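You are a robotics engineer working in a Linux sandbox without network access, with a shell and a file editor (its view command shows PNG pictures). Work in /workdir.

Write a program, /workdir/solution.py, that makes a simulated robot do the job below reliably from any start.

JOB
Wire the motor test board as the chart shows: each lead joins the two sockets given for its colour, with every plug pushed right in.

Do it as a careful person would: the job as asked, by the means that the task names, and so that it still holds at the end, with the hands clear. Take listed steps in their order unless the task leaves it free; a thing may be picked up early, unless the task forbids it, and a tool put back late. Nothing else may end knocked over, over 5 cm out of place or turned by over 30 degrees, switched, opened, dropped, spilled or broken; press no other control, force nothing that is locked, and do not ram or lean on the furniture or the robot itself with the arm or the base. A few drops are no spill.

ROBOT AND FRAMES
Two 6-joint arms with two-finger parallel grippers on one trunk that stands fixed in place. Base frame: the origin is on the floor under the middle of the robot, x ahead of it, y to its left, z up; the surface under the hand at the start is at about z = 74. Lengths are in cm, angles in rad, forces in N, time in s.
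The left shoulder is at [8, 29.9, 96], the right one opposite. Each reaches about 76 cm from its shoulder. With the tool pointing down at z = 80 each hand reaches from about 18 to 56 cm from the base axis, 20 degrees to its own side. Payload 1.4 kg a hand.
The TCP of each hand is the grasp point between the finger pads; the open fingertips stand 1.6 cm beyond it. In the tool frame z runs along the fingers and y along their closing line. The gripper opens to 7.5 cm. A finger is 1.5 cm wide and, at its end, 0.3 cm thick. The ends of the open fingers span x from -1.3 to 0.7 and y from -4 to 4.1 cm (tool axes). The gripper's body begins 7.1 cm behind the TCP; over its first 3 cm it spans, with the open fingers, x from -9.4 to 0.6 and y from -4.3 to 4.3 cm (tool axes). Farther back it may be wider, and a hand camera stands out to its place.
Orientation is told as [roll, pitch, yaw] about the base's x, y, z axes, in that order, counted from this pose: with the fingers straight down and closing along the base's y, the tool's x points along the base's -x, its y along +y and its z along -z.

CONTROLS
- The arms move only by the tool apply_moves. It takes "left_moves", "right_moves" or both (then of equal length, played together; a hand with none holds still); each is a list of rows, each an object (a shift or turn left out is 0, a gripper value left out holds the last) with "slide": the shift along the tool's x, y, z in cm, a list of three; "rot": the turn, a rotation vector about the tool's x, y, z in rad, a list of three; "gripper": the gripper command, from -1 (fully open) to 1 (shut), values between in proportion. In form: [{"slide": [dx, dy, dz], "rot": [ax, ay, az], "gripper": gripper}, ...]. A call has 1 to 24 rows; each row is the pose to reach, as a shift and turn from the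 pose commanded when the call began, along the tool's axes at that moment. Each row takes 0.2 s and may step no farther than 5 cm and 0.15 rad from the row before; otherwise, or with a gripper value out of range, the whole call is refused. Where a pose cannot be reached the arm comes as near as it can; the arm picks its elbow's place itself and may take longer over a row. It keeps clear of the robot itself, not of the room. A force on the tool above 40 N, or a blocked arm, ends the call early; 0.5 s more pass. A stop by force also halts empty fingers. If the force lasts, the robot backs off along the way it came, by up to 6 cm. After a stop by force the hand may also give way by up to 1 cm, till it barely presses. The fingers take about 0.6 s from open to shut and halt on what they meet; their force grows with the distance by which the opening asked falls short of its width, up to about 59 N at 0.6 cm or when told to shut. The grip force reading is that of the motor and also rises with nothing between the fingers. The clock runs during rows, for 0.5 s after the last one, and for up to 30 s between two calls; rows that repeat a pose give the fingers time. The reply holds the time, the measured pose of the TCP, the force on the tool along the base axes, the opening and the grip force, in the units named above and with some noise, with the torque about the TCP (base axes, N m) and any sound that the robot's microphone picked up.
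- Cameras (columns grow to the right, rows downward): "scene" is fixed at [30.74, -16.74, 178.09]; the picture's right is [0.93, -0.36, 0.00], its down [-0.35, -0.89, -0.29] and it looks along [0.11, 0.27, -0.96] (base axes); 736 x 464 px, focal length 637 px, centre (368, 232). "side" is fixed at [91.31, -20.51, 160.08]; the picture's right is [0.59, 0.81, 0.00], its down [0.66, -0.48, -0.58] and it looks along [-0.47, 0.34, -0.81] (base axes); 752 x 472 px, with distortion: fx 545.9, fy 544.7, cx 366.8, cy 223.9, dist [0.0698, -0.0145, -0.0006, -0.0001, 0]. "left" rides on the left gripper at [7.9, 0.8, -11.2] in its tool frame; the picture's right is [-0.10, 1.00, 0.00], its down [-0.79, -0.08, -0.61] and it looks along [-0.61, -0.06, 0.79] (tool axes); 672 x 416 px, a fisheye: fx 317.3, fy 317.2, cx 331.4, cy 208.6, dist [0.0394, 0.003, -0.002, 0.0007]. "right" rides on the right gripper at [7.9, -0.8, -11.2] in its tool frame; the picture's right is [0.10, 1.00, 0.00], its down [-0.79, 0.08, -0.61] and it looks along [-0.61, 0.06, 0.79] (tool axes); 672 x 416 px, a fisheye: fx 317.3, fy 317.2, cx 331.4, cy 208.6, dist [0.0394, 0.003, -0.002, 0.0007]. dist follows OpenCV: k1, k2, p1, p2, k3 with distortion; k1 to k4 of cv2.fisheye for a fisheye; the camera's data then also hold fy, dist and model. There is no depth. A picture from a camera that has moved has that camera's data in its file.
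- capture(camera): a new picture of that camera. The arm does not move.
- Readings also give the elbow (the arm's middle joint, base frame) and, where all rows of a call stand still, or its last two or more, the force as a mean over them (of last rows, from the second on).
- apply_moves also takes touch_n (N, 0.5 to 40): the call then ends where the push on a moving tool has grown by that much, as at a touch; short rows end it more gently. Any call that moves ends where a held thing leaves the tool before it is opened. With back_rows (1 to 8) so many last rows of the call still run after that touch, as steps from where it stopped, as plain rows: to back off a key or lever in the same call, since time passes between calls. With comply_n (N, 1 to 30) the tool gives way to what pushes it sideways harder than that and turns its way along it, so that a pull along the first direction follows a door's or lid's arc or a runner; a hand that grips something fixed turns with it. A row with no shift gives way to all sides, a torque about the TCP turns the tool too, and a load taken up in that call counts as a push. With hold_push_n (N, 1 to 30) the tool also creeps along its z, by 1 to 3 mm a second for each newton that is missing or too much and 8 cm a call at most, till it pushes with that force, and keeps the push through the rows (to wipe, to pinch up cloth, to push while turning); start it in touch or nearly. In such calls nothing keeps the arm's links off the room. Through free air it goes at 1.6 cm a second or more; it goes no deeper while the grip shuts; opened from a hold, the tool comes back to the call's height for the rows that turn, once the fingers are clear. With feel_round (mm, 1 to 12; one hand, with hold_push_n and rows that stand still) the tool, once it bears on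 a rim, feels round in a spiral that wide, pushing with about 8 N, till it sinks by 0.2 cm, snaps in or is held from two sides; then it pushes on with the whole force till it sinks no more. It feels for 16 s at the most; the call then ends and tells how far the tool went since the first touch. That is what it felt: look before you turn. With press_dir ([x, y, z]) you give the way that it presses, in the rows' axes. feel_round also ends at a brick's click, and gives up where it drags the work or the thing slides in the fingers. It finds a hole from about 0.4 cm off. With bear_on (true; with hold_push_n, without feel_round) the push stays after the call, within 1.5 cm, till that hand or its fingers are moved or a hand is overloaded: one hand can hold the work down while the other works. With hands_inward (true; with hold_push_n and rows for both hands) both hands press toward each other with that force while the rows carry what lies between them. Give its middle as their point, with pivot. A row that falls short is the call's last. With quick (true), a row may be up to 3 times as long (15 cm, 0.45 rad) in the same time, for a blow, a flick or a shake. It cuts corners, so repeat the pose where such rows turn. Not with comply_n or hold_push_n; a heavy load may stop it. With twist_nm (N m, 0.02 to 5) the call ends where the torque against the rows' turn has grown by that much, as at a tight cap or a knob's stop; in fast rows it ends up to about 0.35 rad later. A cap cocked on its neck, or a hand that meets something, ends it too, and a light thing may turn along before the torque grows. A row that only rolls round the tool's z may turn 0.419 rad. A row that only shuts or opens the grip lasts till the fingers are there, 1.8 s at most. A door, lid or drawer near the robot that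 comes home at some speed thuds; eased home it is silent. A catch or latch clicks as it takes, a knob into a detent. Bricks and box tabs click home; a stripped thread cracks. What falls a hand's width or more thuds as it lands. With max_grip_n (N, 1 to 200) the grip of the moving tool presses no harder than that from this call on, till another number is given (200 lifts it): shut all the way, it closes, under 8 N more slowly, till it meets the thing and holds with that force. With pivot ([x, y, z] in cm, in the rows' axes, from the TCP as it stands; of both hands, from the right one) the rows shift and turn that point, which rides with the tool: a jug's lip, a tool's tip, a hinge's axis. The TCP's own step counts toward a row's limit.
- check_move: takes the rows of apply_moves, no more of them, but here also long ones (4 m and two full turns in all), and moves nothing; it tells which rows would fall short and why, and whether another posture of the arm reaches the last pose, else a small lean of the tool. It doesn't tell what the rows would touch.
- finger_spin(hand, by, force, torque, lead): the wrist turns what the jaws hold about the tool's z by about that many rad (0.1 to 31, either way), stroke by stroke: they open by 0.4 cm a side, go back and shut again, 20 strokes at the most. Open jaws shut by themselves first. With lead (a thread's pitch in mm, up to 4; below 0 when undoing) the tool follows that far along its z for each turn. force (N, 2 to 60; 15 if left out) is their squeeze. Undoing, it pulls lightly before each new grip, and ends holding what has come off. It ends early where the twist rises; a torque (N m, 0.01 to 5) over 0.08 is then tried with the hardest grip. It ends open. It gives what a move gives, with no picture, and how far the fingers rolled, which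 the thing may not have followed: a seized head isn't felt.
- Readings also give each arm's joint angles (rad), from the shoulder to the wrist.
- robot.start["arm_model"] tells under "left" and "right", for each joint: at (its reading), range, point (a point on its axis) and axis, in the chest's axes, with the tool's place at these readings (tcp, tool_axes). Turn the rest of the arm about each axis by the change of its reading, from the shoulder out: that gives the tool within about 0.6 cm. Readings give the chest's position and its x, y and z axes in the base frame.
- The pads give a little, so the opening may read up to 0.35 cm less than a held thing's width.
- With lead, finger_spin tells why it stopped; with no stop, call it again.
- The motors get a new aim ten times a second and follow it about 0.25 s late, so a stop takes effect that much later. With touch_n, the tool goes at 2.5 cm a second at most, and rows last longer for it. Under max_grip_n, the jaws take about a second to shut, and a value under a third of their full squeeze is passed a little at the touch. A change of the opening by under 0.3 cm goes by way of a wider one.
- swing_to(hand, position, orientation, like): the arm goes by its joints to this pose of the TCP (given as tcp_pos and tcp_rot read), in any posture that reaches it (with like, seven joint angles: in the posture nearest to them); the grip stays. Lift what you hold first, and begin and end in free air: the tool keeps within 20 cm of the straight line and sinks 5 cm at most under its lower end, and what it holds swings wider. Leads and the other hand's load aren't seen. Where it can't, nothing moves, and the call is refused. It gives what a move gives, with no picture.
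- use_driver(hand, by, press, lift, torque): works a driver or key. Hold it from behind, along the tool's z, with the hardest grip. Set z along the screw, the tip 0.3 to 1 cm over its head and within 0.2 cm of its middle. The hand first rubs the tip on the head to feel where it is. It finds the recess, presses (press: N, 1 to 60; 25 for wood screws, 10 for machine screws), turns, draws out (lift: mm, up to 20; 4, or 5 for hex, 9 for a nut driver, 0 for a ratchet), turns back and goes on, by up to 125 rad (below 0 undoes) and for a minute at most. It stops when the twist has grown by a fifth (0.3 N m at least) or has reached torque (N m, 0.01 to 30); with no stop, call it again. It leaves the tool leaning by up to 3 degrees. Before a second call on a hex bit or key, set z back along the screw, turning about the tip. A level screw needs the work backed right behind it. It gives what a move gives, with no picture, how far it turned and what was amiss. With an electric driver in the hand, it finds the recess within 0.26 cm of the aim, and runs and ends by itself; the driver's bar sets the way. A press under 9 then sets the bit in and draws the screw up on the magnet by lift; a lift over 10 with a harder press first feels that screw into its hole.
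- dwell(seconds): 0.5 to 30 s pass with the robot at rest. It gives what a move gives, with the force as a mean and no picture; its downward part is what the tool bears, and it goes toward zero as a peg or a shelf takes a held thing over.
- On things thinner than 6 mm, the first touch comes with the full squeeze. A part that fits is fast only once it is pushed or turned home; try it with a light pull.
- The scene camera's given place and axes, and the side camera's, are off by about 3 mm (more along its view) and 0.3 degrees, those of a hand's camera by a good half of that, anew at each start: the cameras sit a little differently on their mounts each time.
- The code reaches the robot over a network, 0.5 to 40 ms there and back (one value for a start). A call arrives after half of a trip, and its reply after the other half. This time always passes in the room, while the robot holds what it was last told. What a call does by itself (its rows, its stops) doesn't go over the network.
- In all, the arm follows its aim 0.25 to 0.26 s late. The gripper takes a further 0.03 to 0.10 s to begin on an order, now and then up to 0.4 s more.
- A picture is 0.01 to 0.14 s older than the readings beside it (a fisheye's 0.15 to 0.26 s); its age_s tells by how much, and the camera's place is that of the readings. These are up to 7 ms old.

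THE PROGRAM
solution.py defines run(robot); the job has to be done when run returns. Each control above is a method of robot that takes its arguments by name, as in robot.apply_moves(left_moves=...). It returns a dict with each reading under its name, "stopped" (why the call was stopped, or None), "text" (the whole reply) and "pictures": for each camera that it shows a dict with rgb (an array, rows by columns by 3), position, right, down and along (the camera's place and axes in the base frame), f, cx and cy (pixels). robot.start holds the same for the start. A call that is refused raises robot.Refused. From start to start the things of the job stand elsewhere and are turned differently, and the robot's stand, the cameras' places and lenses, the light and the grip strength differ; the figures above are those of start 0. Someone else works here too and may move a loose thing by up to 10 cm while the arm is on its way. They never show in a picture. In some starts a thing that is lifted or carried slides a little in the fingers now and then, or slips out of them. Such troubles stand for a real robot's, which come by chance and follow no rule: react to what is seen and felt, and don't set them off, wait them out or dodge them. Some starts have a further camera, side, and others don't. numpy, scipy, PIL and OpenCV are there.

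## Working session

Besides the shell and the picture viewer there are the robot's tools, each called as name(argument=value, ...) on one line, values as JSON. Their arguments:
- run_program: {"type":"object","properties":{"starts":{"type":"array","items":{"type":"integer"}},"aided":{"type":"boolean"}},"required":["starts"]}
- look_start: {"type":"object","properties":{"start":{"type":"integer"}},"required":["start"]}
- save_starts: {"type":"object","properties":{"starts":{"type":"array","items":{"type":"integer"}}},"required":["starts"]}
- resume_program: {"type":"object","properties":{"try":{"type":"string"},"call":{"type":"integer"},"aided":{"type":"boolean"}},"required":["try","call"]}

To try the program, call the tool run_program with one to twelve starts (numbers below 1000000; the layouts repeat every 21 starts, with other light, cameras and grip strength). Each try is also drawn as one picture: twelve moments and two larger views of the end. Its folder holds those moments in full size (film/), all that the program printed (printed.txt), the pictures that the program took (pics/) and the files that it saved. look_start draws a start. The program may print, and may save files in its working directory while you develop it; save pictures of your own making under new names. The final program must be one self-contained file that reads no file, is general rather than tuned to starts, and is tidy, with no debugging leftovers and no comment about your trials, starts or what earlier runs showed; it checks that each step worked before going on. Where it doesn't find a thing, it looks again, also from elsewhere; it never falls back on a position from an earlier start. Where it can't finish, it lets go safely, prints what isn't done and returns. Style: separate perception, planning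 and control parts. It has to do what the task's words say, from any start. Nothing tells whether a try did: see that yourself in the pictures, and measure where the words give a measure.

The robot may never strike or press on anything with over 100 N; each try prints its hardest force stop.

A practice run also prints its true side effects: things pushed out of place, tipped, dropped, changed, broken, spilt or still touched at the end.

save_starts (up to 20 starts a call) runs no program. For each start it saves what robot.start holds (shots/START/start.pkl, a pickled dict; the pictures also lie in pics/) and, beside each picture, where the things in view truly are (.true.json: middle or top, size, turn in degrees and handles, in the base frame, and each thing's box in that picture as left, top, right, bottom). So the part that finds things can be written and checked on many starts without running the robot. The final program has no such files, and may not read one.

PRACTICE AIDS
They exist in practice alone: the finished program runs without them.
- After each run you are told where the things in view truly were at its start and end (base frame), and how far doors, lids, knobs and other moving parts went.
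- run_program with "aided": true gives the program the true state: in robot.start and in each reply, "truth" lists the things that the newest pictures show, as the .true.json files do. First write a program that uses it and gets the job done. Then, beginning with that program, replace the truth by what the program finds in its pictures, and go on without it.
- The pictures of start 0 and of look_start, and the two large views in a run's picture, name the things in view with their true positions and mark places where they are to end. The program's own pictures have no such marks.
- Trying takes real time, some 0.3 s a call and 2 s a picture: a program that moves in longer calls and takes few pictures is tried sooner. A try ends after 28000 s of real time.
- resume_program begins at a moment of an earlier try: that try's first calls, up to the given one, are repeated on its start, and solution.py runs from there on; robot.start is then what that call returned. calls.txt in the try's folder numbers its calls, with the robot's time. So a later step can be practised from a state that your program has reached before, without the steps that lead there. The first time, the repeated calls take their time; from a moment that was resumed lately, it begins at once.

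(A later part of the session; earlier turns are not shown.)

```bash
cd /workdir; cat > tab.py <<'E'
import json,pickle,glob,numpy as np
names=set()
for s in range(23):
    d=pickle.load(open(f'shots/{s}/start.pkl','rb'))
    th={}
    for f in glob.glob(f'shots/{s}/pics/*.true.json'):
        for t in json.load(open(f))['things']:
            names.add(t['name'])
            if t['name'].endswith('plug'): th[(t['name'],tuple(t['centre']))]=t
    print(s,'L',d['left_tcp_pos'],'R',d['right_tcp_pos'],'chest',d['chest position'],list(d['pictures']))
    print('    ',' '.join(f"{k[0][:3]}{k[1]}" for k in sorted(th)))
print(names)
E
python3 tab.py
```

```text
0 L [35.91, 28.79, 95.65] R [29.65, -40.46, 95.46] chest [0.0, -0.01, 95.98] ['scene', 'right', 'left', 'side']
     bla(35.5, 35.8, 74.6) bla(39.0, -2.0, 74.6) blu(28.5, -5.6, 74.6) blu(31.4, 32.3, 74.6) gre(45.4, -15.2, 74.6) gre(45.5, 22.8, 74.6) red(32.8, -11.7, 74.6) red(33.6, 26.2, 74.6) yel(39.7, -12.4, 74.6) yel(41.3, 25.6, 74.6)
1 L [31.23, 11.83, 99.92] R [31.04, -12.38, 95.68] chest [-0.01, -0.01, 95.99] ['scene', 'right', 'left', 'side']
     bla(31.2, -17.9, 74.6) bla(32.7, 20.1, 74.6) blu(38.0, -25.4, 74.6) blu(39.5, 12.6, 74.6) gre(39.5, -16.9, 74.6) gre(41.4, 21.1, 74.6) red(27.3, -22.4, 74.6) red(27.6, 15.6, 74.6) yel(36.1, -15.9, 74.6) yel(37.5, 22.1, 74.6)
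2 L [34.65, 19.25, 95.6] R [31.68, -10.87, 95.6] chest [-0.0, 0.01, 96.02] ['scene', 'right', 'left', 'side']
     bla(39.8, -15.1, 74.6) bla(39.8, 22.9, 74.6) blu(27.8, 22.1, 74.6) blu(31.5, -15.8, 74.6) gre(45.8, 19.1, 74.6) gre(46.7, -18.9, 74.6) red(37.3, -26.2, 74.6) red(41.2, 11.3, 74.6) yel(42.6, 20.0, 74.6) yel(43.8, -18.0, 74.6)
3 L [31.38, 11.45, 95.64] R [33.49, -20.96, 95.62] chest [0.0, 0.02, 96.01] ['scene', 'right', 'left', 'side']
     bla(37.4, 4.3, 74.6) bla(38.5, -33.2, 74.6) blu(30.8, 5.3, 74.6) blu(42.3, -30.6, 74.6) gre(47.2, 13.3, 74.6) gre(48.5, -24.7, 74.6) red(45.0, 3.2, 74.6) red(47.6, -34.6, 74.6) yel(40.5, -23.1, 74.6) yel(42.2, 14.9, 74.6)
4 L [29.04, 16.45, 101.78] R [26.88, -3.89, 95.66] chest [-0.0, -0.01, 95.98] ['scene', 'right', 'left', 'side']
     bla(34.8, -23.9, 74.6) bla(35.4, 14.1, 74.6) blu(22.9, -21.0, 74.6) blu(23.1, 17.0, 74.6) gre(42.7, -12.7, 74.6) gre(43.2, 25.3, 74.6) red(27.7, 22.3, 74.6) red(30.9, -15.5, 74.6) yel(39.5, -22.4, 74.6) yel(40.1, 15.6, 74.6)
5 L [29.92, 14.92, 102.09] R [30.45, -13.67, 95.61] chest [-0.02, 0.0, 95.99] ['scene', 'right', 'left', 'side']
     bla(37.3, -17.0, 74.6) bla(37.3, 21.0, 74.6) blu(28.5, 10.4, 74.6) blu(35.1, -26.9, 74.6) gre(45.4, -25.2, 74.6) gre(47.6, 12.8, 74.6) red(28.8, 18.2, 74.6) red(30.8, -18.8, 74.6) yel(40.9, -20.6, 74.6) yel(41.8, 17.4, 74.6)
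6 L [26.65, 6.36, 97.76] R [33.82, -20.48, 95.61] chest [0.01, 0.01, 96.0] ['scene', 'right', 'left', 'side']
     bla(27.0, -29.5, 74.6) bla(32.1, 8.0, 74.6) blu(24.1, 3.7, 74.6) blu(35.2, -32.3, 74.6) gre(35.6, 18.7, 74.6) gre(40.5, -19.0, 74.6) red(24.4, -30.4, 74.6) red(28.4, 7.3, 74.6) yel(32.0, 19.3, 74.6) yel(36.3, -18.4, 74.6)
7 L [34.98, 18.35, 95.67] R [26.59, -6.69, 99.1] chest [0.01, 0.0, 96.0] ['scene', 'right', 'left', 'side']
     bla(27.5, 28.8, 74.6) bla(33.6, -8.7, 74.6) blu(24.1, 23.4, 74.6) blu(26.7, -14.6, 74.6) gre(39.5, -12.3, 74.6) gre(41.7, 25.7, 74.6) red(30.4, -23.0, 74.6) red(33.5, 14.4, 74.6) yel(35.6, 18.1, 74.6) yel(35.9, -19.9, 74.6)
8 L [31.51, 23.62, 99.19] R [27.09, -4.04, 95.59] chest [-0.01, -0.01, 96.03] ['scene', 'right', 'left', 'side']
     bla(27.5, 29.8, 74.6) bla(32.2, -7.7, 74.6) blu(18.2, 27.5, 74.6) blu(19.6, -10.5, 74.6) gre(31.0, 29.0, 74.6) gre(35.0, -8.8, 74.6) red(22.8, -13.0, 74.6) red(23.7, 24.9, 74.6) yel(27.8, -17.3, 74.6) yel(33.3, 20.2, 74.6)
9 L [37.95, 22.32, 95.6] R [30.95, -12.72, 95.6] chest [-0.0, -0.01, 96.01] ['scene', 'right', 'left', 'side']
     bla(33.0, 9.5, 74.6) bla(39.2, -27.9, 74.6) blu(29.9, -30.0, 74.6) blu(31.7, 8.0, 74.6) gre(43.0, 19.2, 74.6) gre(43.1, -18.8, 74.6) red(22.9, 17.8, 74.6) red(28.3, -19.8, 74.6) yel(34.1, 25.6, 74.6) yel(35.9, -12.3, 74.6)
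10 L [36.46, 26.05, 95.61] R [29.62, -40.35, 97.86] chest [-0.01, 0.01, 95.99] ['scene', 'right', 'left', 'side']
     bla(45.3, 19.3, 74.6) bla(45.8, -18.7, 74.6) blu(27.8, -6.5, 74.6) blu(30.3, 31.4, 74.6) gre(47.4, 30.0, 74.6) gre(48.1, -8.0, 74.6) red(35.9, 20.6, 74.6) red(36.4, -17.4, 74.6) yel(42.7, 28.0, 74.6) yel(43.5, -10.0, 74.6)
11 L [31.04, 32.82, 99.73] R [27.25, -0.54, 95.65] chest [-0.0, -0.0, 96.01] ['scene', 'right', 'left', 'side']
     bla(24.7, 33.2, 74.6) bla(28.5, -4.6, 74.6) blu(19.3, 22.6, 74.6) blu(19.5, -15.4, 74.6) gre(37.3, -5.1, 74.6) gre(38.0, 32.9, 74.6) red(21.5, 19.5, 74.6) red(34.6, -15.6, 74.6) yel(30.6, -14.1, 74.6) yel(30.7, 23.6, 74.6)
12 L [31.47, 28.3, 98.94] R [27.28, -1.19, 95.62] chest [0.01, -0.0, 95.99] ['scene', 'right', 'left', 'side']
     bla(27.8, 27.2, 74.6) bla(29.2, -10.8, 74.6) blu(21.9, 22.8, 74.6) blu(22.6, -15.1, 74.6) gre(35.9, -11.4, 74.6) gre(36.4, 26.6, 74.6) red(18.9, 30.7, 74.6) red(23.7, -6.9, 74.6) yel(32.4, -10.8, 74.6) yel(33.1, 27.2, 74.6)
13 L [25.83, 8.86, 102.11] R [33.18, -21.38, 97.78] chest [-0.0, 0.0, 95.98] ['scene', 'right', 'left', 'side']
     bla(27.5, 15.4, 74.6) bla(27.6, -22.3, 74.7) blu(22.7, -30.4, 74.6) blu(31.4, 6.5, 74.6) gre(37.1, 15.3, 74.6) gre(37.9, -22.7, 74.6) red(22.9, 3.1, 74.6) red(31.7, -33.8, 74.6) yel(32.9, -18.1, 74.6) yel(33.6, 19.9, 74.6)
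14 L [32.0, 9.81, 95.61] R [35.38, -17.58, 95.63] chest [0.01, 0.01, 96.0] ['scene', 'right', 'left', 'side']
     bla(36.5, 16.6, 74.6) bla(36.9, -21.4, 74.6) blu(27.7, 9.9, 74.6) blu(31.8, -27.9, 74.6) gre(44.4, -19.1, 74.6) gre(44.8, 18.9, 74.6) red(33.2, 3.1, 74.6) red(37.0, -34.7, 74.6) yel(39.6, 19.1, 74.6) yel(41.3, -18.9, 74.6)
15 L [28.88, 41.9, 100.09] R [32.45, -22.54, 95.59] chest [-0.02, -0.0, 96.0] ['scene', 'right', 'left', 'side']
     bla(38.0, 1.2, 74.6) bla(38.7, -36.8, 74.6) blu(30.2, 5.1, 74.6) blu(30.9, -32.8, 74.6) gre(46.1, -25.3, 74.6) gre(47.8, 12.6, 74.6) red(33.5, -22.3, 74.6) red(35.6, 15.7, 74.6) yel(43.6, 2.7, 74.6) yel(48.7, -34.7, 74.6)
16 L [29.66, 25.97, 95.61] R [27.31, -2.0, 95.61] chest [0.0, 0.01, 96.01] ['scene', 'right', 'left', 'side']
     bla(33.7, -7.5, 74.6) bla(34.0, 30.5, 74.6) blu(26.1, 19.1, 74.6) blu(34.1, -18.0, 74.6) gre(42.2, 33.4, 74.6) gre(42.8, -4.6, 74.6) red(29.7, -5.6, 74.6) red(30.9, 31.8, 74.6) yel(38.2, -7.8, 74.6) yel(38.2, 30.2, 74.6)
17 L [30.8, 12.84, 98.11] R [30.69, -13.2, 99.32] chest [-0.0, 0.0, 96.0] ['scene', 'right', 'left', 'side']
     bla(35.4, -25.3, 74.6) bla(38.2, 12.6, 74.6) blu(28.8, -14.7, 74.6) blu(30.4, 23.3, 74.6) gre(46.1, -20.6, 74.6) gre(46.4, 17.4, 74.6) red(34.9, -17.2, 74.6) red(34.9, 20.8, 74.6) yel(42.4, 14.7, 74.6) yel(43.1, -23.3, 74.6)
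18 L [31.65, 23.51, 95.64] R [26.09, -7.89, 99.88] chest [0.01, 0.02, 96.0] ['scene', 'right', 'left', 'side']
     bla(34.2, 15.0, 74.6) bla(37.5, -22.7, 74.6) blu(27.2, 18.5, 74.6) blu(29.6, -19.5, 74.6) gre(40.7, 25.2, 74.6) gre(41.3, -12.8, 74.6) red(23.4, -11.2, 74.6) red(27.3, 26.6, 74.6) yel(35.4, -14.4, 74.6) yel(36.9, 23.4, 74.6)
19 L [30.75, 13.02, 95.66] R [29.91, -14.84, 98.78] chest [0.01, -0.01, 96.0] ['scene', 'right', 'left', 'side']
     bla(31.0, 25.1, 74.6) bla(32.0, -12.9, 74.6) blu(24.0, 24.0, 74.6) blu(24.6, -14.0, 74.6) gre(40.8, 16.9, 74.6) gre(42.4, -21.0, 74.6) red(27.2, 24.3, 74.6) red(28.8, -13.7, 74.6) yel(34.4, 25.3, 74.6) yel(35.8, -12.6, 74.6)
20 L [26.28, 29.56, 95.59] R [27.33, 0.36, 95.65] chest [0.02, -0.01, 96.01] ['scene', 'right', 'left', 'side']
     bla(29.4, -11.3, 74.6) bla(30.0, 26.7, 74.6) blu(19.9, -20.0, 74.6) blu(23.0, 17.6, 74.6) gre(37.4, 18.8, 74.6) gre(40.2, -19.1, 74.6) red(23.6, -11.8, 74.6) red(25.6, 25.7, 74.6) yel(31.2, -19.1, 74.6) yel(32.7, 18.9, 74.6)
21 L [31.52, 23.86, 100.76] R [27.26, -1.85, 95.65] chest [-0.01, -0.01, 95.98] ['scene', 'right', 'left', 'side']
     bla(35.4, 35.8, 74.6) bla(39.0, -2.0, 74.6) blu(28.5, -5.6, 74.6) blu(31.4, 32.3, 74.6) gre(45.4, -15.2, 74.6) gre(45.5, 22.8, 74.6) red(32.8, -11.7, 74.6) red(33.6, 26.3, 74.6) yel(39.7, -12.4, 74.6) yel(41.2, 25.6, 74.6)
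22 L [31.28, 11.97, 95.63] R [31.04, -12.31, 95.68] chest [0.01, 0.02, 96.02] ['scene', 'right', 'left', 'side']
     bla(31.2, -17.9, 74.6) bla(32.7, 20.1, 74.6) blu(38.0, -25.4, 74.6) blu(39.5, 12.6, 74.6) gre(39.5, -16.9, 74.6) gre(41.4, 21.1, 74.6) red(27.3, -22.4, 74.6) red(27.6, 15.6, 74.6) yel(36.1, -15.9, 74.6) yel(37.5, 22.1, 74.6)
{'red test lead', 'toggle switch', 'brown mailer left front ear', 'blue test lead', 'red plug', 'yellow plug', 'green plug', 'green test lead', 'blue plug', 'brown mailer left inner wall', 'black test lead', 'yellow test lead', 'black plug'}
```

```bash
cd /workdir; python3 -c "
import cv2
a=cv2.imread('shots/0/pics/000_left.png'); b=cv2.imread('shots/9/pics/000_right.png')
import numpy as np
cv2.imwrite('v/a.png',cv2.resize(np.vstack([a,b]),None,fx=1.8,fy=1.8,interpolation=cv2.INTER_CUBIC))
"
```

```text
(no output)
```

View /workdir/v/a.png

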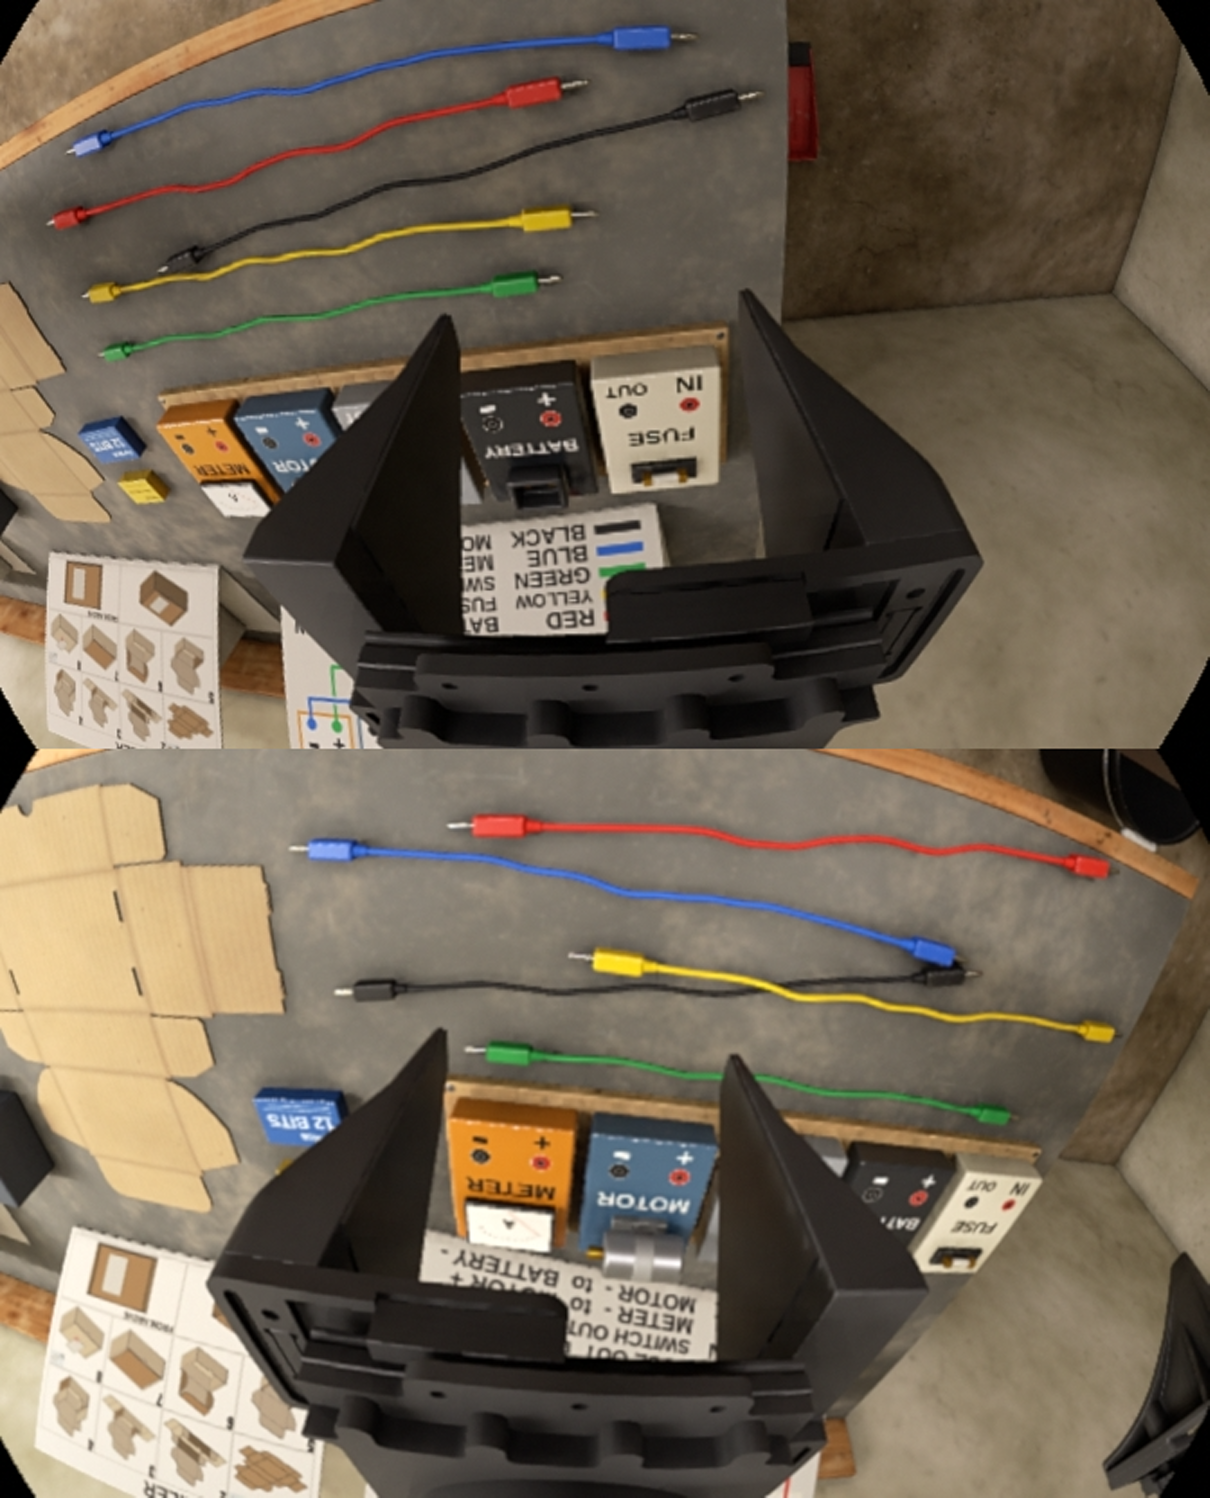

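```bash
cd /workdir; mkdir -p parts; cat > parts/base.py <<'E'
import time, pickle, os
import numpy as np, cv2
from scipy.spatial.transform import Rotation as Rot
from scipy.optimize import least_squares
np.set_printoptions(precision=3, suppress=True, linewidth=200)
R0 = np.diag([-1.0, 1.0, -1.0])
def rpy_to_R(r): return Rot.from_euler('xyz', r).as_matrix() @ R0
def R_to_rpy(R): return Rot.from_matrix(R @ R0).as_euler('xyz')
def rv(v): return Rot.from_rotvec(v).as_matrix()
def lg(R): return Rot.from_matrix(R).as_rotvec()
def unit(v): v=np.asarray(v,float); return v/np.linalg.norm(v)
class Cam:
    def __init__(s, p):
        s.p=np.array(p['position'],float)
        R=np.array([p['right'],p['down'],p['along']],float).T
        u,_,vt=np.linalg.svd(R); s.R=u@vt
        s.f=np.array([p['f'],p.get('fy',p['f'])]); s.c=np.array([p['cx'],p['cy']])
        s.model=p.get('model','pinhole'); s.d=np.array(p.get('dist',[0]*5),float)
        s.rgb=p.get('rgb')
    def proj(s,P):
        Q=(np.asarray(P,float)-s.p)@s.R
        if s.model=='fisheye':
            r=np.hypot(Q[...,0],Q[...,1])+1e-12; t=np.arctan2(r,Q[...,2]); t2=t*t
            td=t*(1+t2*(s.d[0]+t2*(s.d[1]+t2*(s.d[2]+t2*s.d[3]))))
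            return Q[...,:2]*(td/r)[...,None]*s.f+s.c
        x=Q[...,0]/Q[...,2]; y=Q[...,1]/Q[...,2]; r2=x*x+y*y
        k=1+r2*(s.d[0]+r2*(s.d[1]+r2*s.d[4]))
        return np.stack([x*k+2*s.d[2]*x*y+s.d[3]*(r2+2*x*x),y*k+s.d[2]*(r2+2*y*y)+2*s.d[3]*x*y],-1)*s.f+s.c
    def ray(s,uv):
        m=(np.asarray(uv,float)-s.c)/s.f
        if s.model=='fisheye':
            td=np.linalg.norm(m,axis=-1)+1e-12; t=td.copy()
            for _ in range(8):
                t2=t*t; t=td/(1+t2*(s.d[0]+t2*(s.d[1]+t2*(s.d[2]+t2*s.d[3]))))
            d=np.concatenate([m*(np.sin(t)/td)[...,None],np.cos(t)[...,None]],-1)
        else:
            x,y=m[...,0].copy(),m[...,1].copy()
            for _ in range(8):
                r2=x*x+y*y; k=1+r2*(s.d[0]+r2*(s.d[1]+r2*s.d[4]))
                x,y=(m[...,0]-2*s.d[2]*x*y-s.d[3]*(r2+2*x*x))/k,(m[...,1]-s.d[2]*(r2+2*y*y)-2*s.d[3]*x*y)/k
            d=np.stack([x,y,np.ones_like(x)],-1); d/=np.linalg.norm(d,axis=-1,keepdims=True)
        return d@s.R.T
    def onz(s,uv,z):
        d=s.ray(uv); return s.p+d*((z-s.p[2])/d[...,2])[...,None]
class Kin:
    J=[0,1,3,4,5,6]
    def __init__(s,m,chest=(0,0,96)):
        s.at=np.array(m['at']); s.rng=np.array(m['range']); s.pt=np.array(m['point'])+chest
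        s.ax=np.array(m['axis']); s.tcp=np.array(m['tcp'])+chest; s.R=np.array(m['tool_axes']).T
        u,_,vt=np.linalg.svd(s.R); s.R=u@vt
    def fk(s,q,full=False):
        R=np.eye(3); t=np.zeros(3); pts=[]; axs=[]
        for j in s.J:
            a=unit(s.ax[j]); pts.append(R@s.pt[j]+t); axs.append(R@a)
            Rj=rv(a*(q[j]-s.at[j])); t=t+R@(s.pt[j]-Rj@s.pt[j]); R=R@Rj
        if full: return R@s.tcp+t,R@s.R,np.array(pts),np.array(axs)
        return R@s.tcp+t,R@s.R
    def ik(s,p,R,q0=None,margin=0.0):
        q=np.array(s.at if q0 is None else q0,float)
        for _ in range(60):
            pp,RR,pts,axs=s.fk(q,True)
            e=np.r_[p-pp,20*lg(R@RR.T)]
            if np.linalg.norm(e)<1e-3: break
            Jm=np.vstack([np.cross(axs,pp-pts).T,20*axs.T])
            dq=np.linalg.solve(Jm.T@Jm+0.5*np.eye(6),Jm.T@e); dq*=min(1,0.4/np.abs(dq).max())
            q[s.J]=np.clip(q[s.J]+dq,s.rng[s.J,0]+margin,s.rng[s.J,1]-margin)
        return q,np.linalg.norm(e)
def toolR(z,x):
    z=unit(z); x=unit(np.asarray(x,float)-z*np.dot(x,z)); return np.array([x,np.cross(z,x),z]).T
E
cat > parts/exp1.py <<'E'
LOG=[]
class Bot:
    def __init__(s,robot):
        s.r=robot; s.last=robot.start; s.n=0
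    def pose(s,h): return np.array(s.last[h+'_tcp_pos']), rpy_to_R(s.last[h+'_tcp_rot'])
    def call(s,name,**kw):
        t=time.time(); s.last=getattr(s.r,name)(**kw)
        LOG.append((name,kw,s.last))
        print(len(LOG),name,'dt %.1f'%(time.time()-t),'t',s.last.get('time'),'stopped',s.last.get('stopped'),list(s.last.get('pictures',{})))
        return s.last
    def goto(s,h,p,R,grip=None,step=3.0,astep=0.12,hold=0,**kw):
        for _ in range(5):
            p0,Rc=s.pose(h); d=Rc.T@(p-p0); w=lg(Rc.T@R)
            n=max(1,int(np.ceil(max(np.linalg.norm(d)/step,np.linalg.norm(w)/astep))))
            m=min(n,24-hold)
            rows=[dict(slide=list(map(float,d*(i+1)/n)),rot=list(map(float,w*(i+1)/n))) for i in range(m)]
            if grip is not None:
                for r in rows: r['gripper']=grip
            rows+= [rows[-1]]*hold
            s.call('apply_moves',**{h+'_moves':rows},**kw)
            if m==n: break
        p0,Rc=s.pose(h); print('   err',p0-p,np.degrees(lg(Rc@R.T)),'F',s.last[h+'_force'])
    def cap(s,c):
        r=s.call('capture',camera=c); return r
def run(robot):
    print(os.getcwd(), [a for a in dir(robot) if not a.startswith('_')])
    b=Bot(robot)
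    try:
        b.goto('left',np.array([44,20,90.]),R0,hold=2); print(b.last['text']); b.cap('left'); print(b.last['text'])
        b.goto('left',np.array([50,20,84.]),R0,hold=2); b.cap('left')
        b.goto('left',np.array([50,10,84.]),R0,hold=2); b.cap('left')
        b.goto('left',np.array([40,25.6,80.]),R0,hold=2); b.cap('left')
        b.goto('left',np.array([40,20,88.]),R0,hold=2,grip=0.7); b.cap('left')
        # right hand views the left from the side
        R=toolR([0,0.95,-0.3],[0,0,1])
        b.goto('right',np.array([42,-20,92.]),R0,hold=2); b.cap('right')
        b.goto('right',np.array([50,-5,86.]),R0,hold=2); b.cap('right')
        R=rv([0,0,1.57])@R0
        b.goto('right',np.array([42,-10,90.]),R,hold=2); b.cap('right')
        R=rv([0.8,0,0])@R
        b.goto('right',np.array([42,0,90.]),R,hold=2); b.cap('right')
        b.cap('scene'); b.cap('side')
    finally:
        pickle.dump(LOG,open('log.pkl','wb'))
E
cat parts/base.py parts/exp1.py > solution.py
```

```text
(no output)
```

run_program(starts=[0], aided=true)

```text
start 0: the program crashed; ended at 2 s after 2 calls; force stops 0; side effects: none; picture: runs/003_start0/film.png
truly, at the start (base frame, cm): blue test lead middle [30.0, 13.4, 74.3]; blue plug middle [31.4, 32.3, 74.6], turned -92.0 degrees; blue plug middle [28.5, -5.6, 74.6], turned -152.0 degrees; red test lead middle [33.9, 7.3, 74.3]; red plug middle [33.6, 26.2, 74.6], turned -66.0 degrees; red plug middle [32.8, -11.7, 74.6], turned -111.0 degrees; black test lead middle [37.7, 16.9, 74.3]; black plug middle [35.5, 35.8, 74.6], turned -68.0 degrees; black plug middle [39.0, -2.0, 74.6], turned -84.0 degrees; yellow test lead middle [40.7, 6.6, 74.3]; yellow plug middle [41.3, 25.6, 74.6], turned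 -89.0 degrees; yellow plug middle [39.7, -12.4, 74.6], turned -101.0 degrees; green test lead middle [45.6, 3.8, 74.3]; green plug middle [45.5, 22.8, 74.6], turned -62.0 degrees; green plug middle [45.4, -15.2, 74.6], turned -92.0 degrees; brown mailer left front ear middle [32.3, -35.9, 74.1], turned to -0.0 degrees (shut 90.0, open 0.0)
truly, at the end (base frame, cm): blue test lead middle [30.0, 13.4, 74.3]; blue plug middle [31.4, 32.3, 74.6], turned -92.0 degrees; blue plug middle [28.5, -5.6, 74.6], turned -152.0 degrees; red test lead middle [33.9, 7.3, 74.3]; red plug middle [33.6, 26.2, 74.6], turned -66.0 degrees; red plug middle [32.8, -11.7, 74.6], turned -111.0 degrees; black test lead middle [37.7, 16.9, 74.3]; black plug middle [35.5, 35.8, 74.6], turned -68.0 degrees; black plug middle [39.0, -2.0, 74.6], turned -84.0 degrees; yellow test lead middle [40.7, 6.6, 74.3]; yellow plug middle [41.3, 25.6, 74.6], turned -89.0 degrees; yellow plug middle [39.7, -12.4, 74.6], turned -101.0 degrees; green test lead middle [45.6, 3.8, 74.3]; green plug middle [45.5, 22.8, 74.6], turned -62.0 degrees; green plug middle [45.4, -15.2, 74.6], turned -92.0 degrees; toggle switch middle [60.5, 11.5, 79.3], turned to -18.0 degrees (shut -18.0, open 18.0)
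truly, parts that move: brown mailer left front ear turns from 90 (shut) to 0 (open) degrees: -0 at the start, -0 to -0 on the way, -0 at the end; toggle switch turns from -18 (shut) to 18 (open) degrees: -18 at the start, -18 to -18 on the way, -18 at the end
/workdir/runs/003_start0 ['Refused', 'start']
1 apply_moves dt 1.2 t 2.0 stopped None []
   err [-0.1  -0.17 -0.06] [-0.115 -0.229 -0.229] F [-1.9, 1.5, -0.3]
time: 2.0
left_tcp_pos: [43.9, 19.83, 89.94]
left_tcp_rot: [-0.002, -0.004, -0.004]
left_force: [-1.9, 1.5, -0.3]
left_mean force: [-2.44, 0.3, -0.59]
left_wrist_torque: [0.02, 0.0, 0.0]
left_opening: 7.49
left_gripper_force: 0.1
left_joint angles: [0.236, 0.668, 0.0, 1.251, 1.218, 1.571, 0.232]
left_elbow: [23.78, 25.86, 116.71]
right_tcp_pos: [29.65, -40.47, 95.46]
right_tcp_rot: [-0.009, 0.002, -0.002]
right_force: [0.3, -0.3, -0.1]
right_mean force: [-0.37, 0.46, -0.07]
right_wrist_torque: [-0.01, 0.01, -0.01]
right_opening: 7.48
right_gripper_force: 0.1
right_joint angles: [-0.353, 0.108, 0.0, 1.813, 1.218, 1.581, -0.351]
right_elbow: [10.63, -31.77, 122.03]
left joints allow a turn about the tool's z of: [2.269, -1.745]
chest position: [0.0, -0.01, 95.98]
chest axes: [[1.0, 0.0, 0.0], [0.0, 1.0, 0.0], [0.0, 0.0, 1.0]]
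2 capture dt 1.3 t None stopped None ['left']
taken
Traceback (most recent call last):
  File "solution.py", line 99, in run
    b.goto('left',np.array([50,20,84.]),R0,hold=2); b.cap('left')
    ~~~~~~^^^^^^^^^^^^^^^^^^^^^^^^^^^^^^^^^^^^^^^^
  File "solution.py", line 82, in goto
    p0,Rc=s.pose(h); d=Rc.T@(p-p0); w=lg(Rc.T@R)
          ~~~~~~^^^
  File "solution.py", line 74, in pose
    def pose(s,h): return np.array(s.last[h+'_tcp_pos']), rpy_to_R(s.last[h+'_tcp_rot'])
                                   ~~~~~~^^^^^^^^^^^^^^
KeyError: 'left_tcp_pos'
```

```bash
cd /workdir; python3 - <<'E'
s=open('parts/exp1.py').read()
s=s.replace("""        t=time.time(); s.last=getattr(s.r,name)(**kw)
        LOG.append((name,kw,s.last))
        print(len(LOG),name,'dt %.1f'%(time.time()-t),'t',s.last.get('time'),'stopped',s.last.get('stopped'),list(s.last.get('pictures',{})))
        return s.last""","""        t=time.time(); r=getattr(s.r,name)(**kw)
        if 'left_tcp_pos' in r: s.last=r
        LOG.append((name,kw,r))
        print(len(LOG),name,'dt %.1f'%(time.time()-t),'t',r.get('time'),'stopped',r.get('stopped'),list(r.get('pictures',{})))
        return r""").replace("print(b.last['text']); b.cap('left'); print(b.last['text'])","b.cap('left')")
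open('parts/exp1.py','w').write(s)
E
cat parts/base.py parts/exp1.py > solution.py; ls -R runs/003_start0
```

```text
runs/003_start0:
calls.txt
film
film.png
log.pkl
pics
printed.txt
solution.py

runs/003_start0/film:
00_0s.png
01_0s.png
02_0s.png
03_0s.png
04_0s.png
05_0s.png
06_2s.png
07_2s.png
08_2s.png
09_2s.png
10_2s.png
11_2s.png

runs/003_start0/pics:
000_left.json
000_left.png
000_right.json
000_right.png
000_scene.json
000_scene.png
000_side.json
000_side.png
002_left.json
002_left.png
```

run_program(starts=[0], aided=true)

```text
start 0: the program ran to its end; ended at 20 s after 20 calls; force stops 0; side effects: none; picture: runs/004_start0/film.png
truly, at the start (base frame, cm): blue test lead middle [30.0, 13.4, 74.3]; blue plug middle [31.4, 32.3, 74.6], turned -92.0 degrees; blue plug middle [28.5, -5.6, 74.6], turned -152.0 degrees; red test lead middle [33.9, 7.3, 74.3]; red plug middle [33.6, 26.2, 74.6], turned -66.0 degrees; red plug middle [32.8, -11.7, 74.6], turned -111.0 degrees; black test lead middle [37.7, 16.9, 74.3]; black plug middle [35.5, 35.8, 74.6], turned -68.0 degrees; black plug middle [39.0, -2.0, 74.6], turned -84.0 degrees; yellow test lead middle [40.7, 6.6, 74.3]; yellow plug middle [41.3, 25.6, 74.6], turned -89.0 degrees; yellow plug middle [39.7, -12.4, 74.6], turned -101.0 degrees; green test lead middle [45.6, 3.8, 74.3]; green plug middle [45.5, 22.8, 74.6], turned -62.0 degrees; green plug middle [45.4, -15.2, 74.6], turned -92.0 degrees; brown mailer left front ear middle [32.3, -35.9, 74.1], turned to -0.0 degrees (shut 90.0, open 0.0)
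truly, at the end (base frame, cm): blue test lead middle [30.0, 13.4, 74.3]; blue plug middle [31.4, 32.3, 74.6], turned -92.0 degrees; blue plug middle [28.5, -5.6, 74.6], turned -152.0 degrees; red test lead middle [33.9, 7.3, 74.3]; red plug middle [33.6, 26.2, 74.6], turned -66.0 degrees; red plug middle [32.8, -11.7, 74.6], turned -111.0 degrees; black test lead middle [37.7, 16.9, 74.3]; black plug middle [35.5, 35.8, 74.6], turned -68.0 degrees; black plug middle [39.0, -2.0, 74.6], turned -84.0 degrees; yellow test lead middle [40.7, 6.6, 74.3]; yellow plug middle [41.3, 25.6, 74.6], turned -89.0 degrees; yellow plug middle [39.7, -12.4, 74.6], turned -101.0 degrees; green test lead middle [45.6, 3.8, 74.3]; green plug middle [45.5, 22.8, 74.6], turned -62.0 degrees; green plug middle [45.4, -15.2, 74.6], turned -92.0 degrees; toggle switch middle [60.5, 11.5, 79.3], turned to -18.0 degrees (shut -18.0, open 18.0)
truly, parts that move: brown mailer left front ear turns from 90 (shut) to 0 (open) degrees: -0 at the start, -0 to -0 on the way, -0 at the end; toggle switch turns from -18 (shut) to 18 (open) degrees: -18 at the start, -18 to -18 on the way, -18 at the end; brown mailer left inner wall turns from 90 (shut) to 0 (open) degrees: 0 at the start, 0 to 0 on the way, 0 at the end
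/workdir/runs/004_start0 ['Refused', 'start']
1 apply_moves dt 2.2 t 2.0 stopped None []
   err [-0.1  -0.17 -0.06] [-0.115 -0.229 -0.229] F [-1.9, 1.5, -0.3]
2 capture dt 1.4 t None stopped None ['left']
3 apply_moves dt 1.1 t 3.5 stopped None []
   err [ 0.21  0.1  -0.18] [0.114 0.287 0.401] F [-2.5, 0.9, 0.2]
4 capture dt 1.3 t None stopped None ['left']
5 apply_moves dt 1.2 t 5.2 stopped None []
   err [-0.19  0.16  0.11] [ 0.057 -0.    -0.115] F [0.6, -1.1, 0.2]
6 capture dt 1.5 t None stopped None ['left']
7 apply_moves dt 2.0 t 7.6 stopped None []
   err [0.09 0.21 0.15] [ 0.344 -0.114  0.115] F [1.2, 0.6, -0.2]
8 capture dt 1.3 t None stopped None ['left']
9 apply_moves dt 1.1 t 9.3 stopped None []
   err [-0.14  0.03 -0.07] [-0.286  0.23  -0.286] F [1.6, -0.8, -0.4]
10 capture dt 1.1 t None stopped None ['left']
11 apply_moves dt 1.9 t 12.0 stopped None []
   err [-0.02  0.08 -0.12] [ 0.057 -0.115  0.115] F [-2.8, -0.1, -0.5]
12 capture dt 1.6 t None stopped None ['right']
13 apply_moves dt 1.2 t 13.6 stopped None []
   err [-0.51 -3.36  1.57] [ 1.776 -3.38   0.052] F [-4.1, -2.7, -1.0]
14 capture dt 1.3 t None stopped None ['right']
15 apply_moves dt 2.6 t 17.3 stopped None []
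   err [-1.56 -0.59  0.35] [-1.993  3.616 -0.35 ] F [2.7, 1.1, -0.6]
16 capture dt 1.8 t None stopped None ['right']
17 apply_moves dt 2.2 t 19.6 stopped None []
   err [ 0.02 -0.12  0.11] [ 0.173 -0.391  0.074] F [0.9, 0.3, -0.4]
18 capture dt 1.3 t None stopped None ['right']
19 capture dt 0.6 t None stopped None ['scene']
20 capture dt 0.9 t None stopped None ['side']
```

```bash
cd /workdir; cat > mont.py <<'E'
import sys,cv2,numpy as np
def mont(ims,cols=2,scale=1.0,out='v/a.png',labels=None):
    ims=[cv2.imread(i) if isinstance(i,str) else i for i in ims]
    ims=[cv2.resize(i,None,fx=scale,fy=scale,interpolation=cv2.INTER_CUBIC if scale>1 else cv2.INTER_AREA) for i in ims]
    if labels:
        for i,l in zip(ims,labels): cv2.putText(i,str(l),(4,16),0,0.5,(0,0,0),3); cv2.putText(i,str(l),(4,16),0,0.5,(0,255,255),1)
    h=max(i.shape[0] for i in ims); w=max(i.shape[1] for i in ims)
    ims=[cv2.copyMakeBorder(i,0,h-i.shape[0],0,w-i.shape[1],0) for i in ims]
    while len(ims)%cols: ims.append(np.zeros_like(ims[0]))
    cv2.imwrite(out,np.vstack([np.hstack(ims[i:i+cols]) for i in range(0,len(ims),cols)]))
if __name__=='__main__':
    import os
    mont(sys.argv[3:],int(sys.argv[1]),float(sys.argv[2]),labels=[os.path.basename(a) for a in sys.argv[3:]])
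E
cd runs/004_start0; cat calls.txt | head -5; ls pics | grep png; cd ../..; P=runs/004_start0/pics; python3 mont.py 2 1.2 $P/004_left.png $P/006_left.png $P/008_left.png $P/010_left.png $P/018_right.png $P/020_side.png
```

```text
1 2.0 s apply_moves
2 2.0 s capture
3 3.5 s apply_moves
4 3.5 s capture
5 5.2 s apply_moves
000_left.png
000_right.png
000_scene.png
000_side.png
002_left.png
004_left.png
007_left.png
009_left.png
011_left.png
014_right.png
016_right.png
019_right.png
021_right.png
022_scene.png
023_side.png[ WARN:0@0.027] global loadsave.cpp:275 findDecoder imread_('runs/004_start0/pics/006_left.png'): can't open/read file: check file path/integrity
[ WARN:0@0.028] global loadsave.cpp:275 findDecoder imread_('runs/004_start0/pics/008_left.png'): can't open/read file: check file path/integrity
[ WARN:0@0.028] global loadsave.cpp:275 findDecoder imread_('runs/004_start0/pics/010_left.png'): can't open/read file: check file path/integrity
[ WARN:0@0.028] global loadsave.cpp:275 findDecoder imread_('runs/004_start0/pics/018_right.png'): can't open/read file: check file path/integrity
[ WARN:0@0.028] global loadsave.cpp:275 findDecoder imread_('runs/004_start0/pics/020_side.png'): can't open/read file: check file path/integrity
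Traceback (most recent call last):
  File "/workdir/mont.py", line 13, in <module>
    mont(sys.argv[3:],int(sys.argv[1]),float(sys.argv[2]),labels=[os.path.basename(a) for a in sys.argv[3:]])
    ~~~~^^^^^^^^^^^^^^^^^^^^^^^^^^^^^^^^^^^^^^^^^^^^^^^^^^^^^^^^^^^^^^^^^^^^^^^^^^^^^^^^^^^^^^^^^^^^^^^^^^^^^
  File "/workdir/mont.py", line 4, in mont
    ims=[cv2.resize(i,None,fx=scale,fy=scale,interpolation=cv2.INTER_CUBIC if scale>1 else cv2.INTER_AREA) for i in ims]
         ~~~~~~~~~~^^^^^^^^^^^^^^^^^^^^^^^^^^^^^^^^^^^^^^^^^^^^^^^^^^^^^^^^^^^^^^^^^^^^^^^^^^^^^^^^^^^^^^^
cv2.error: OpenCV(4.12.0) /io/opencv/modules/imgproc/src/resize.cpp:4208: error: (-215:Assertion failed) !ssize.empty() in function 'resize'
```

View /workdir/v/a.png

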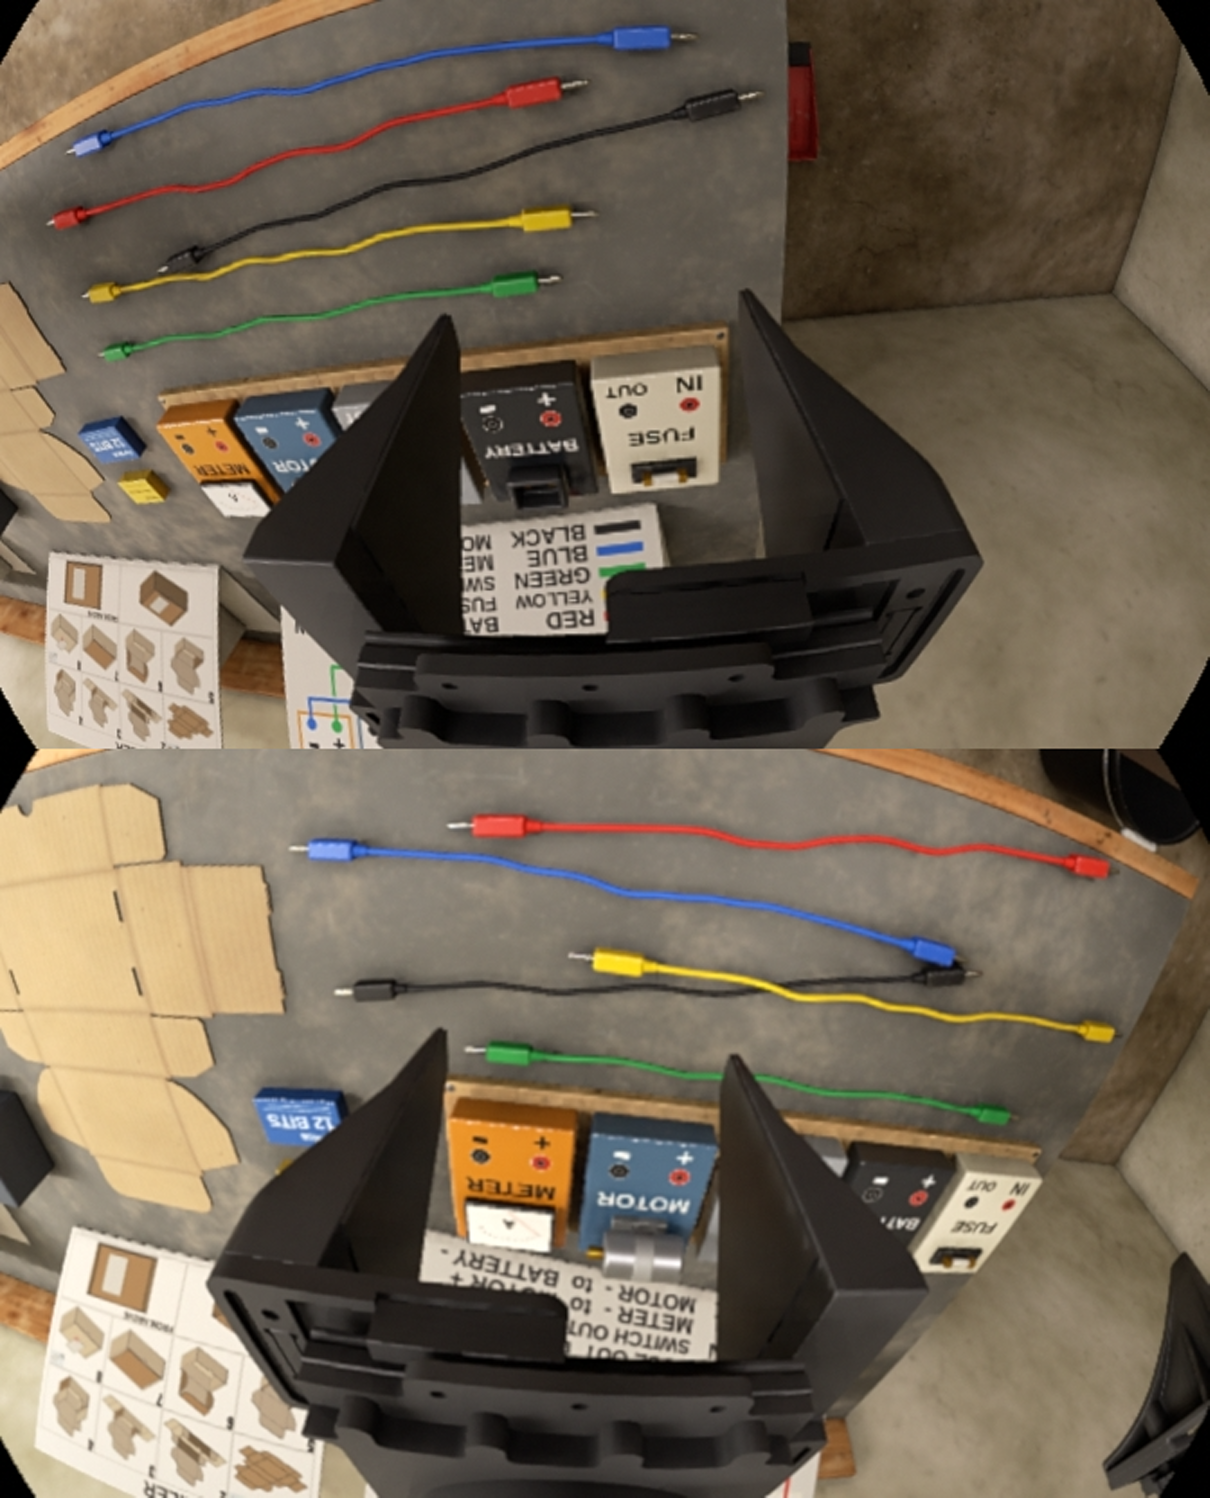

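```bash
cd /workdir; P=runs/004_start0/pics; python3 mont.py 2 1.2 $P/004_left.png $P/007_left.png $P/009_left.png $P/011_left.png $P/021_right.png $P/023_side.png
```

```text
(no output)
```

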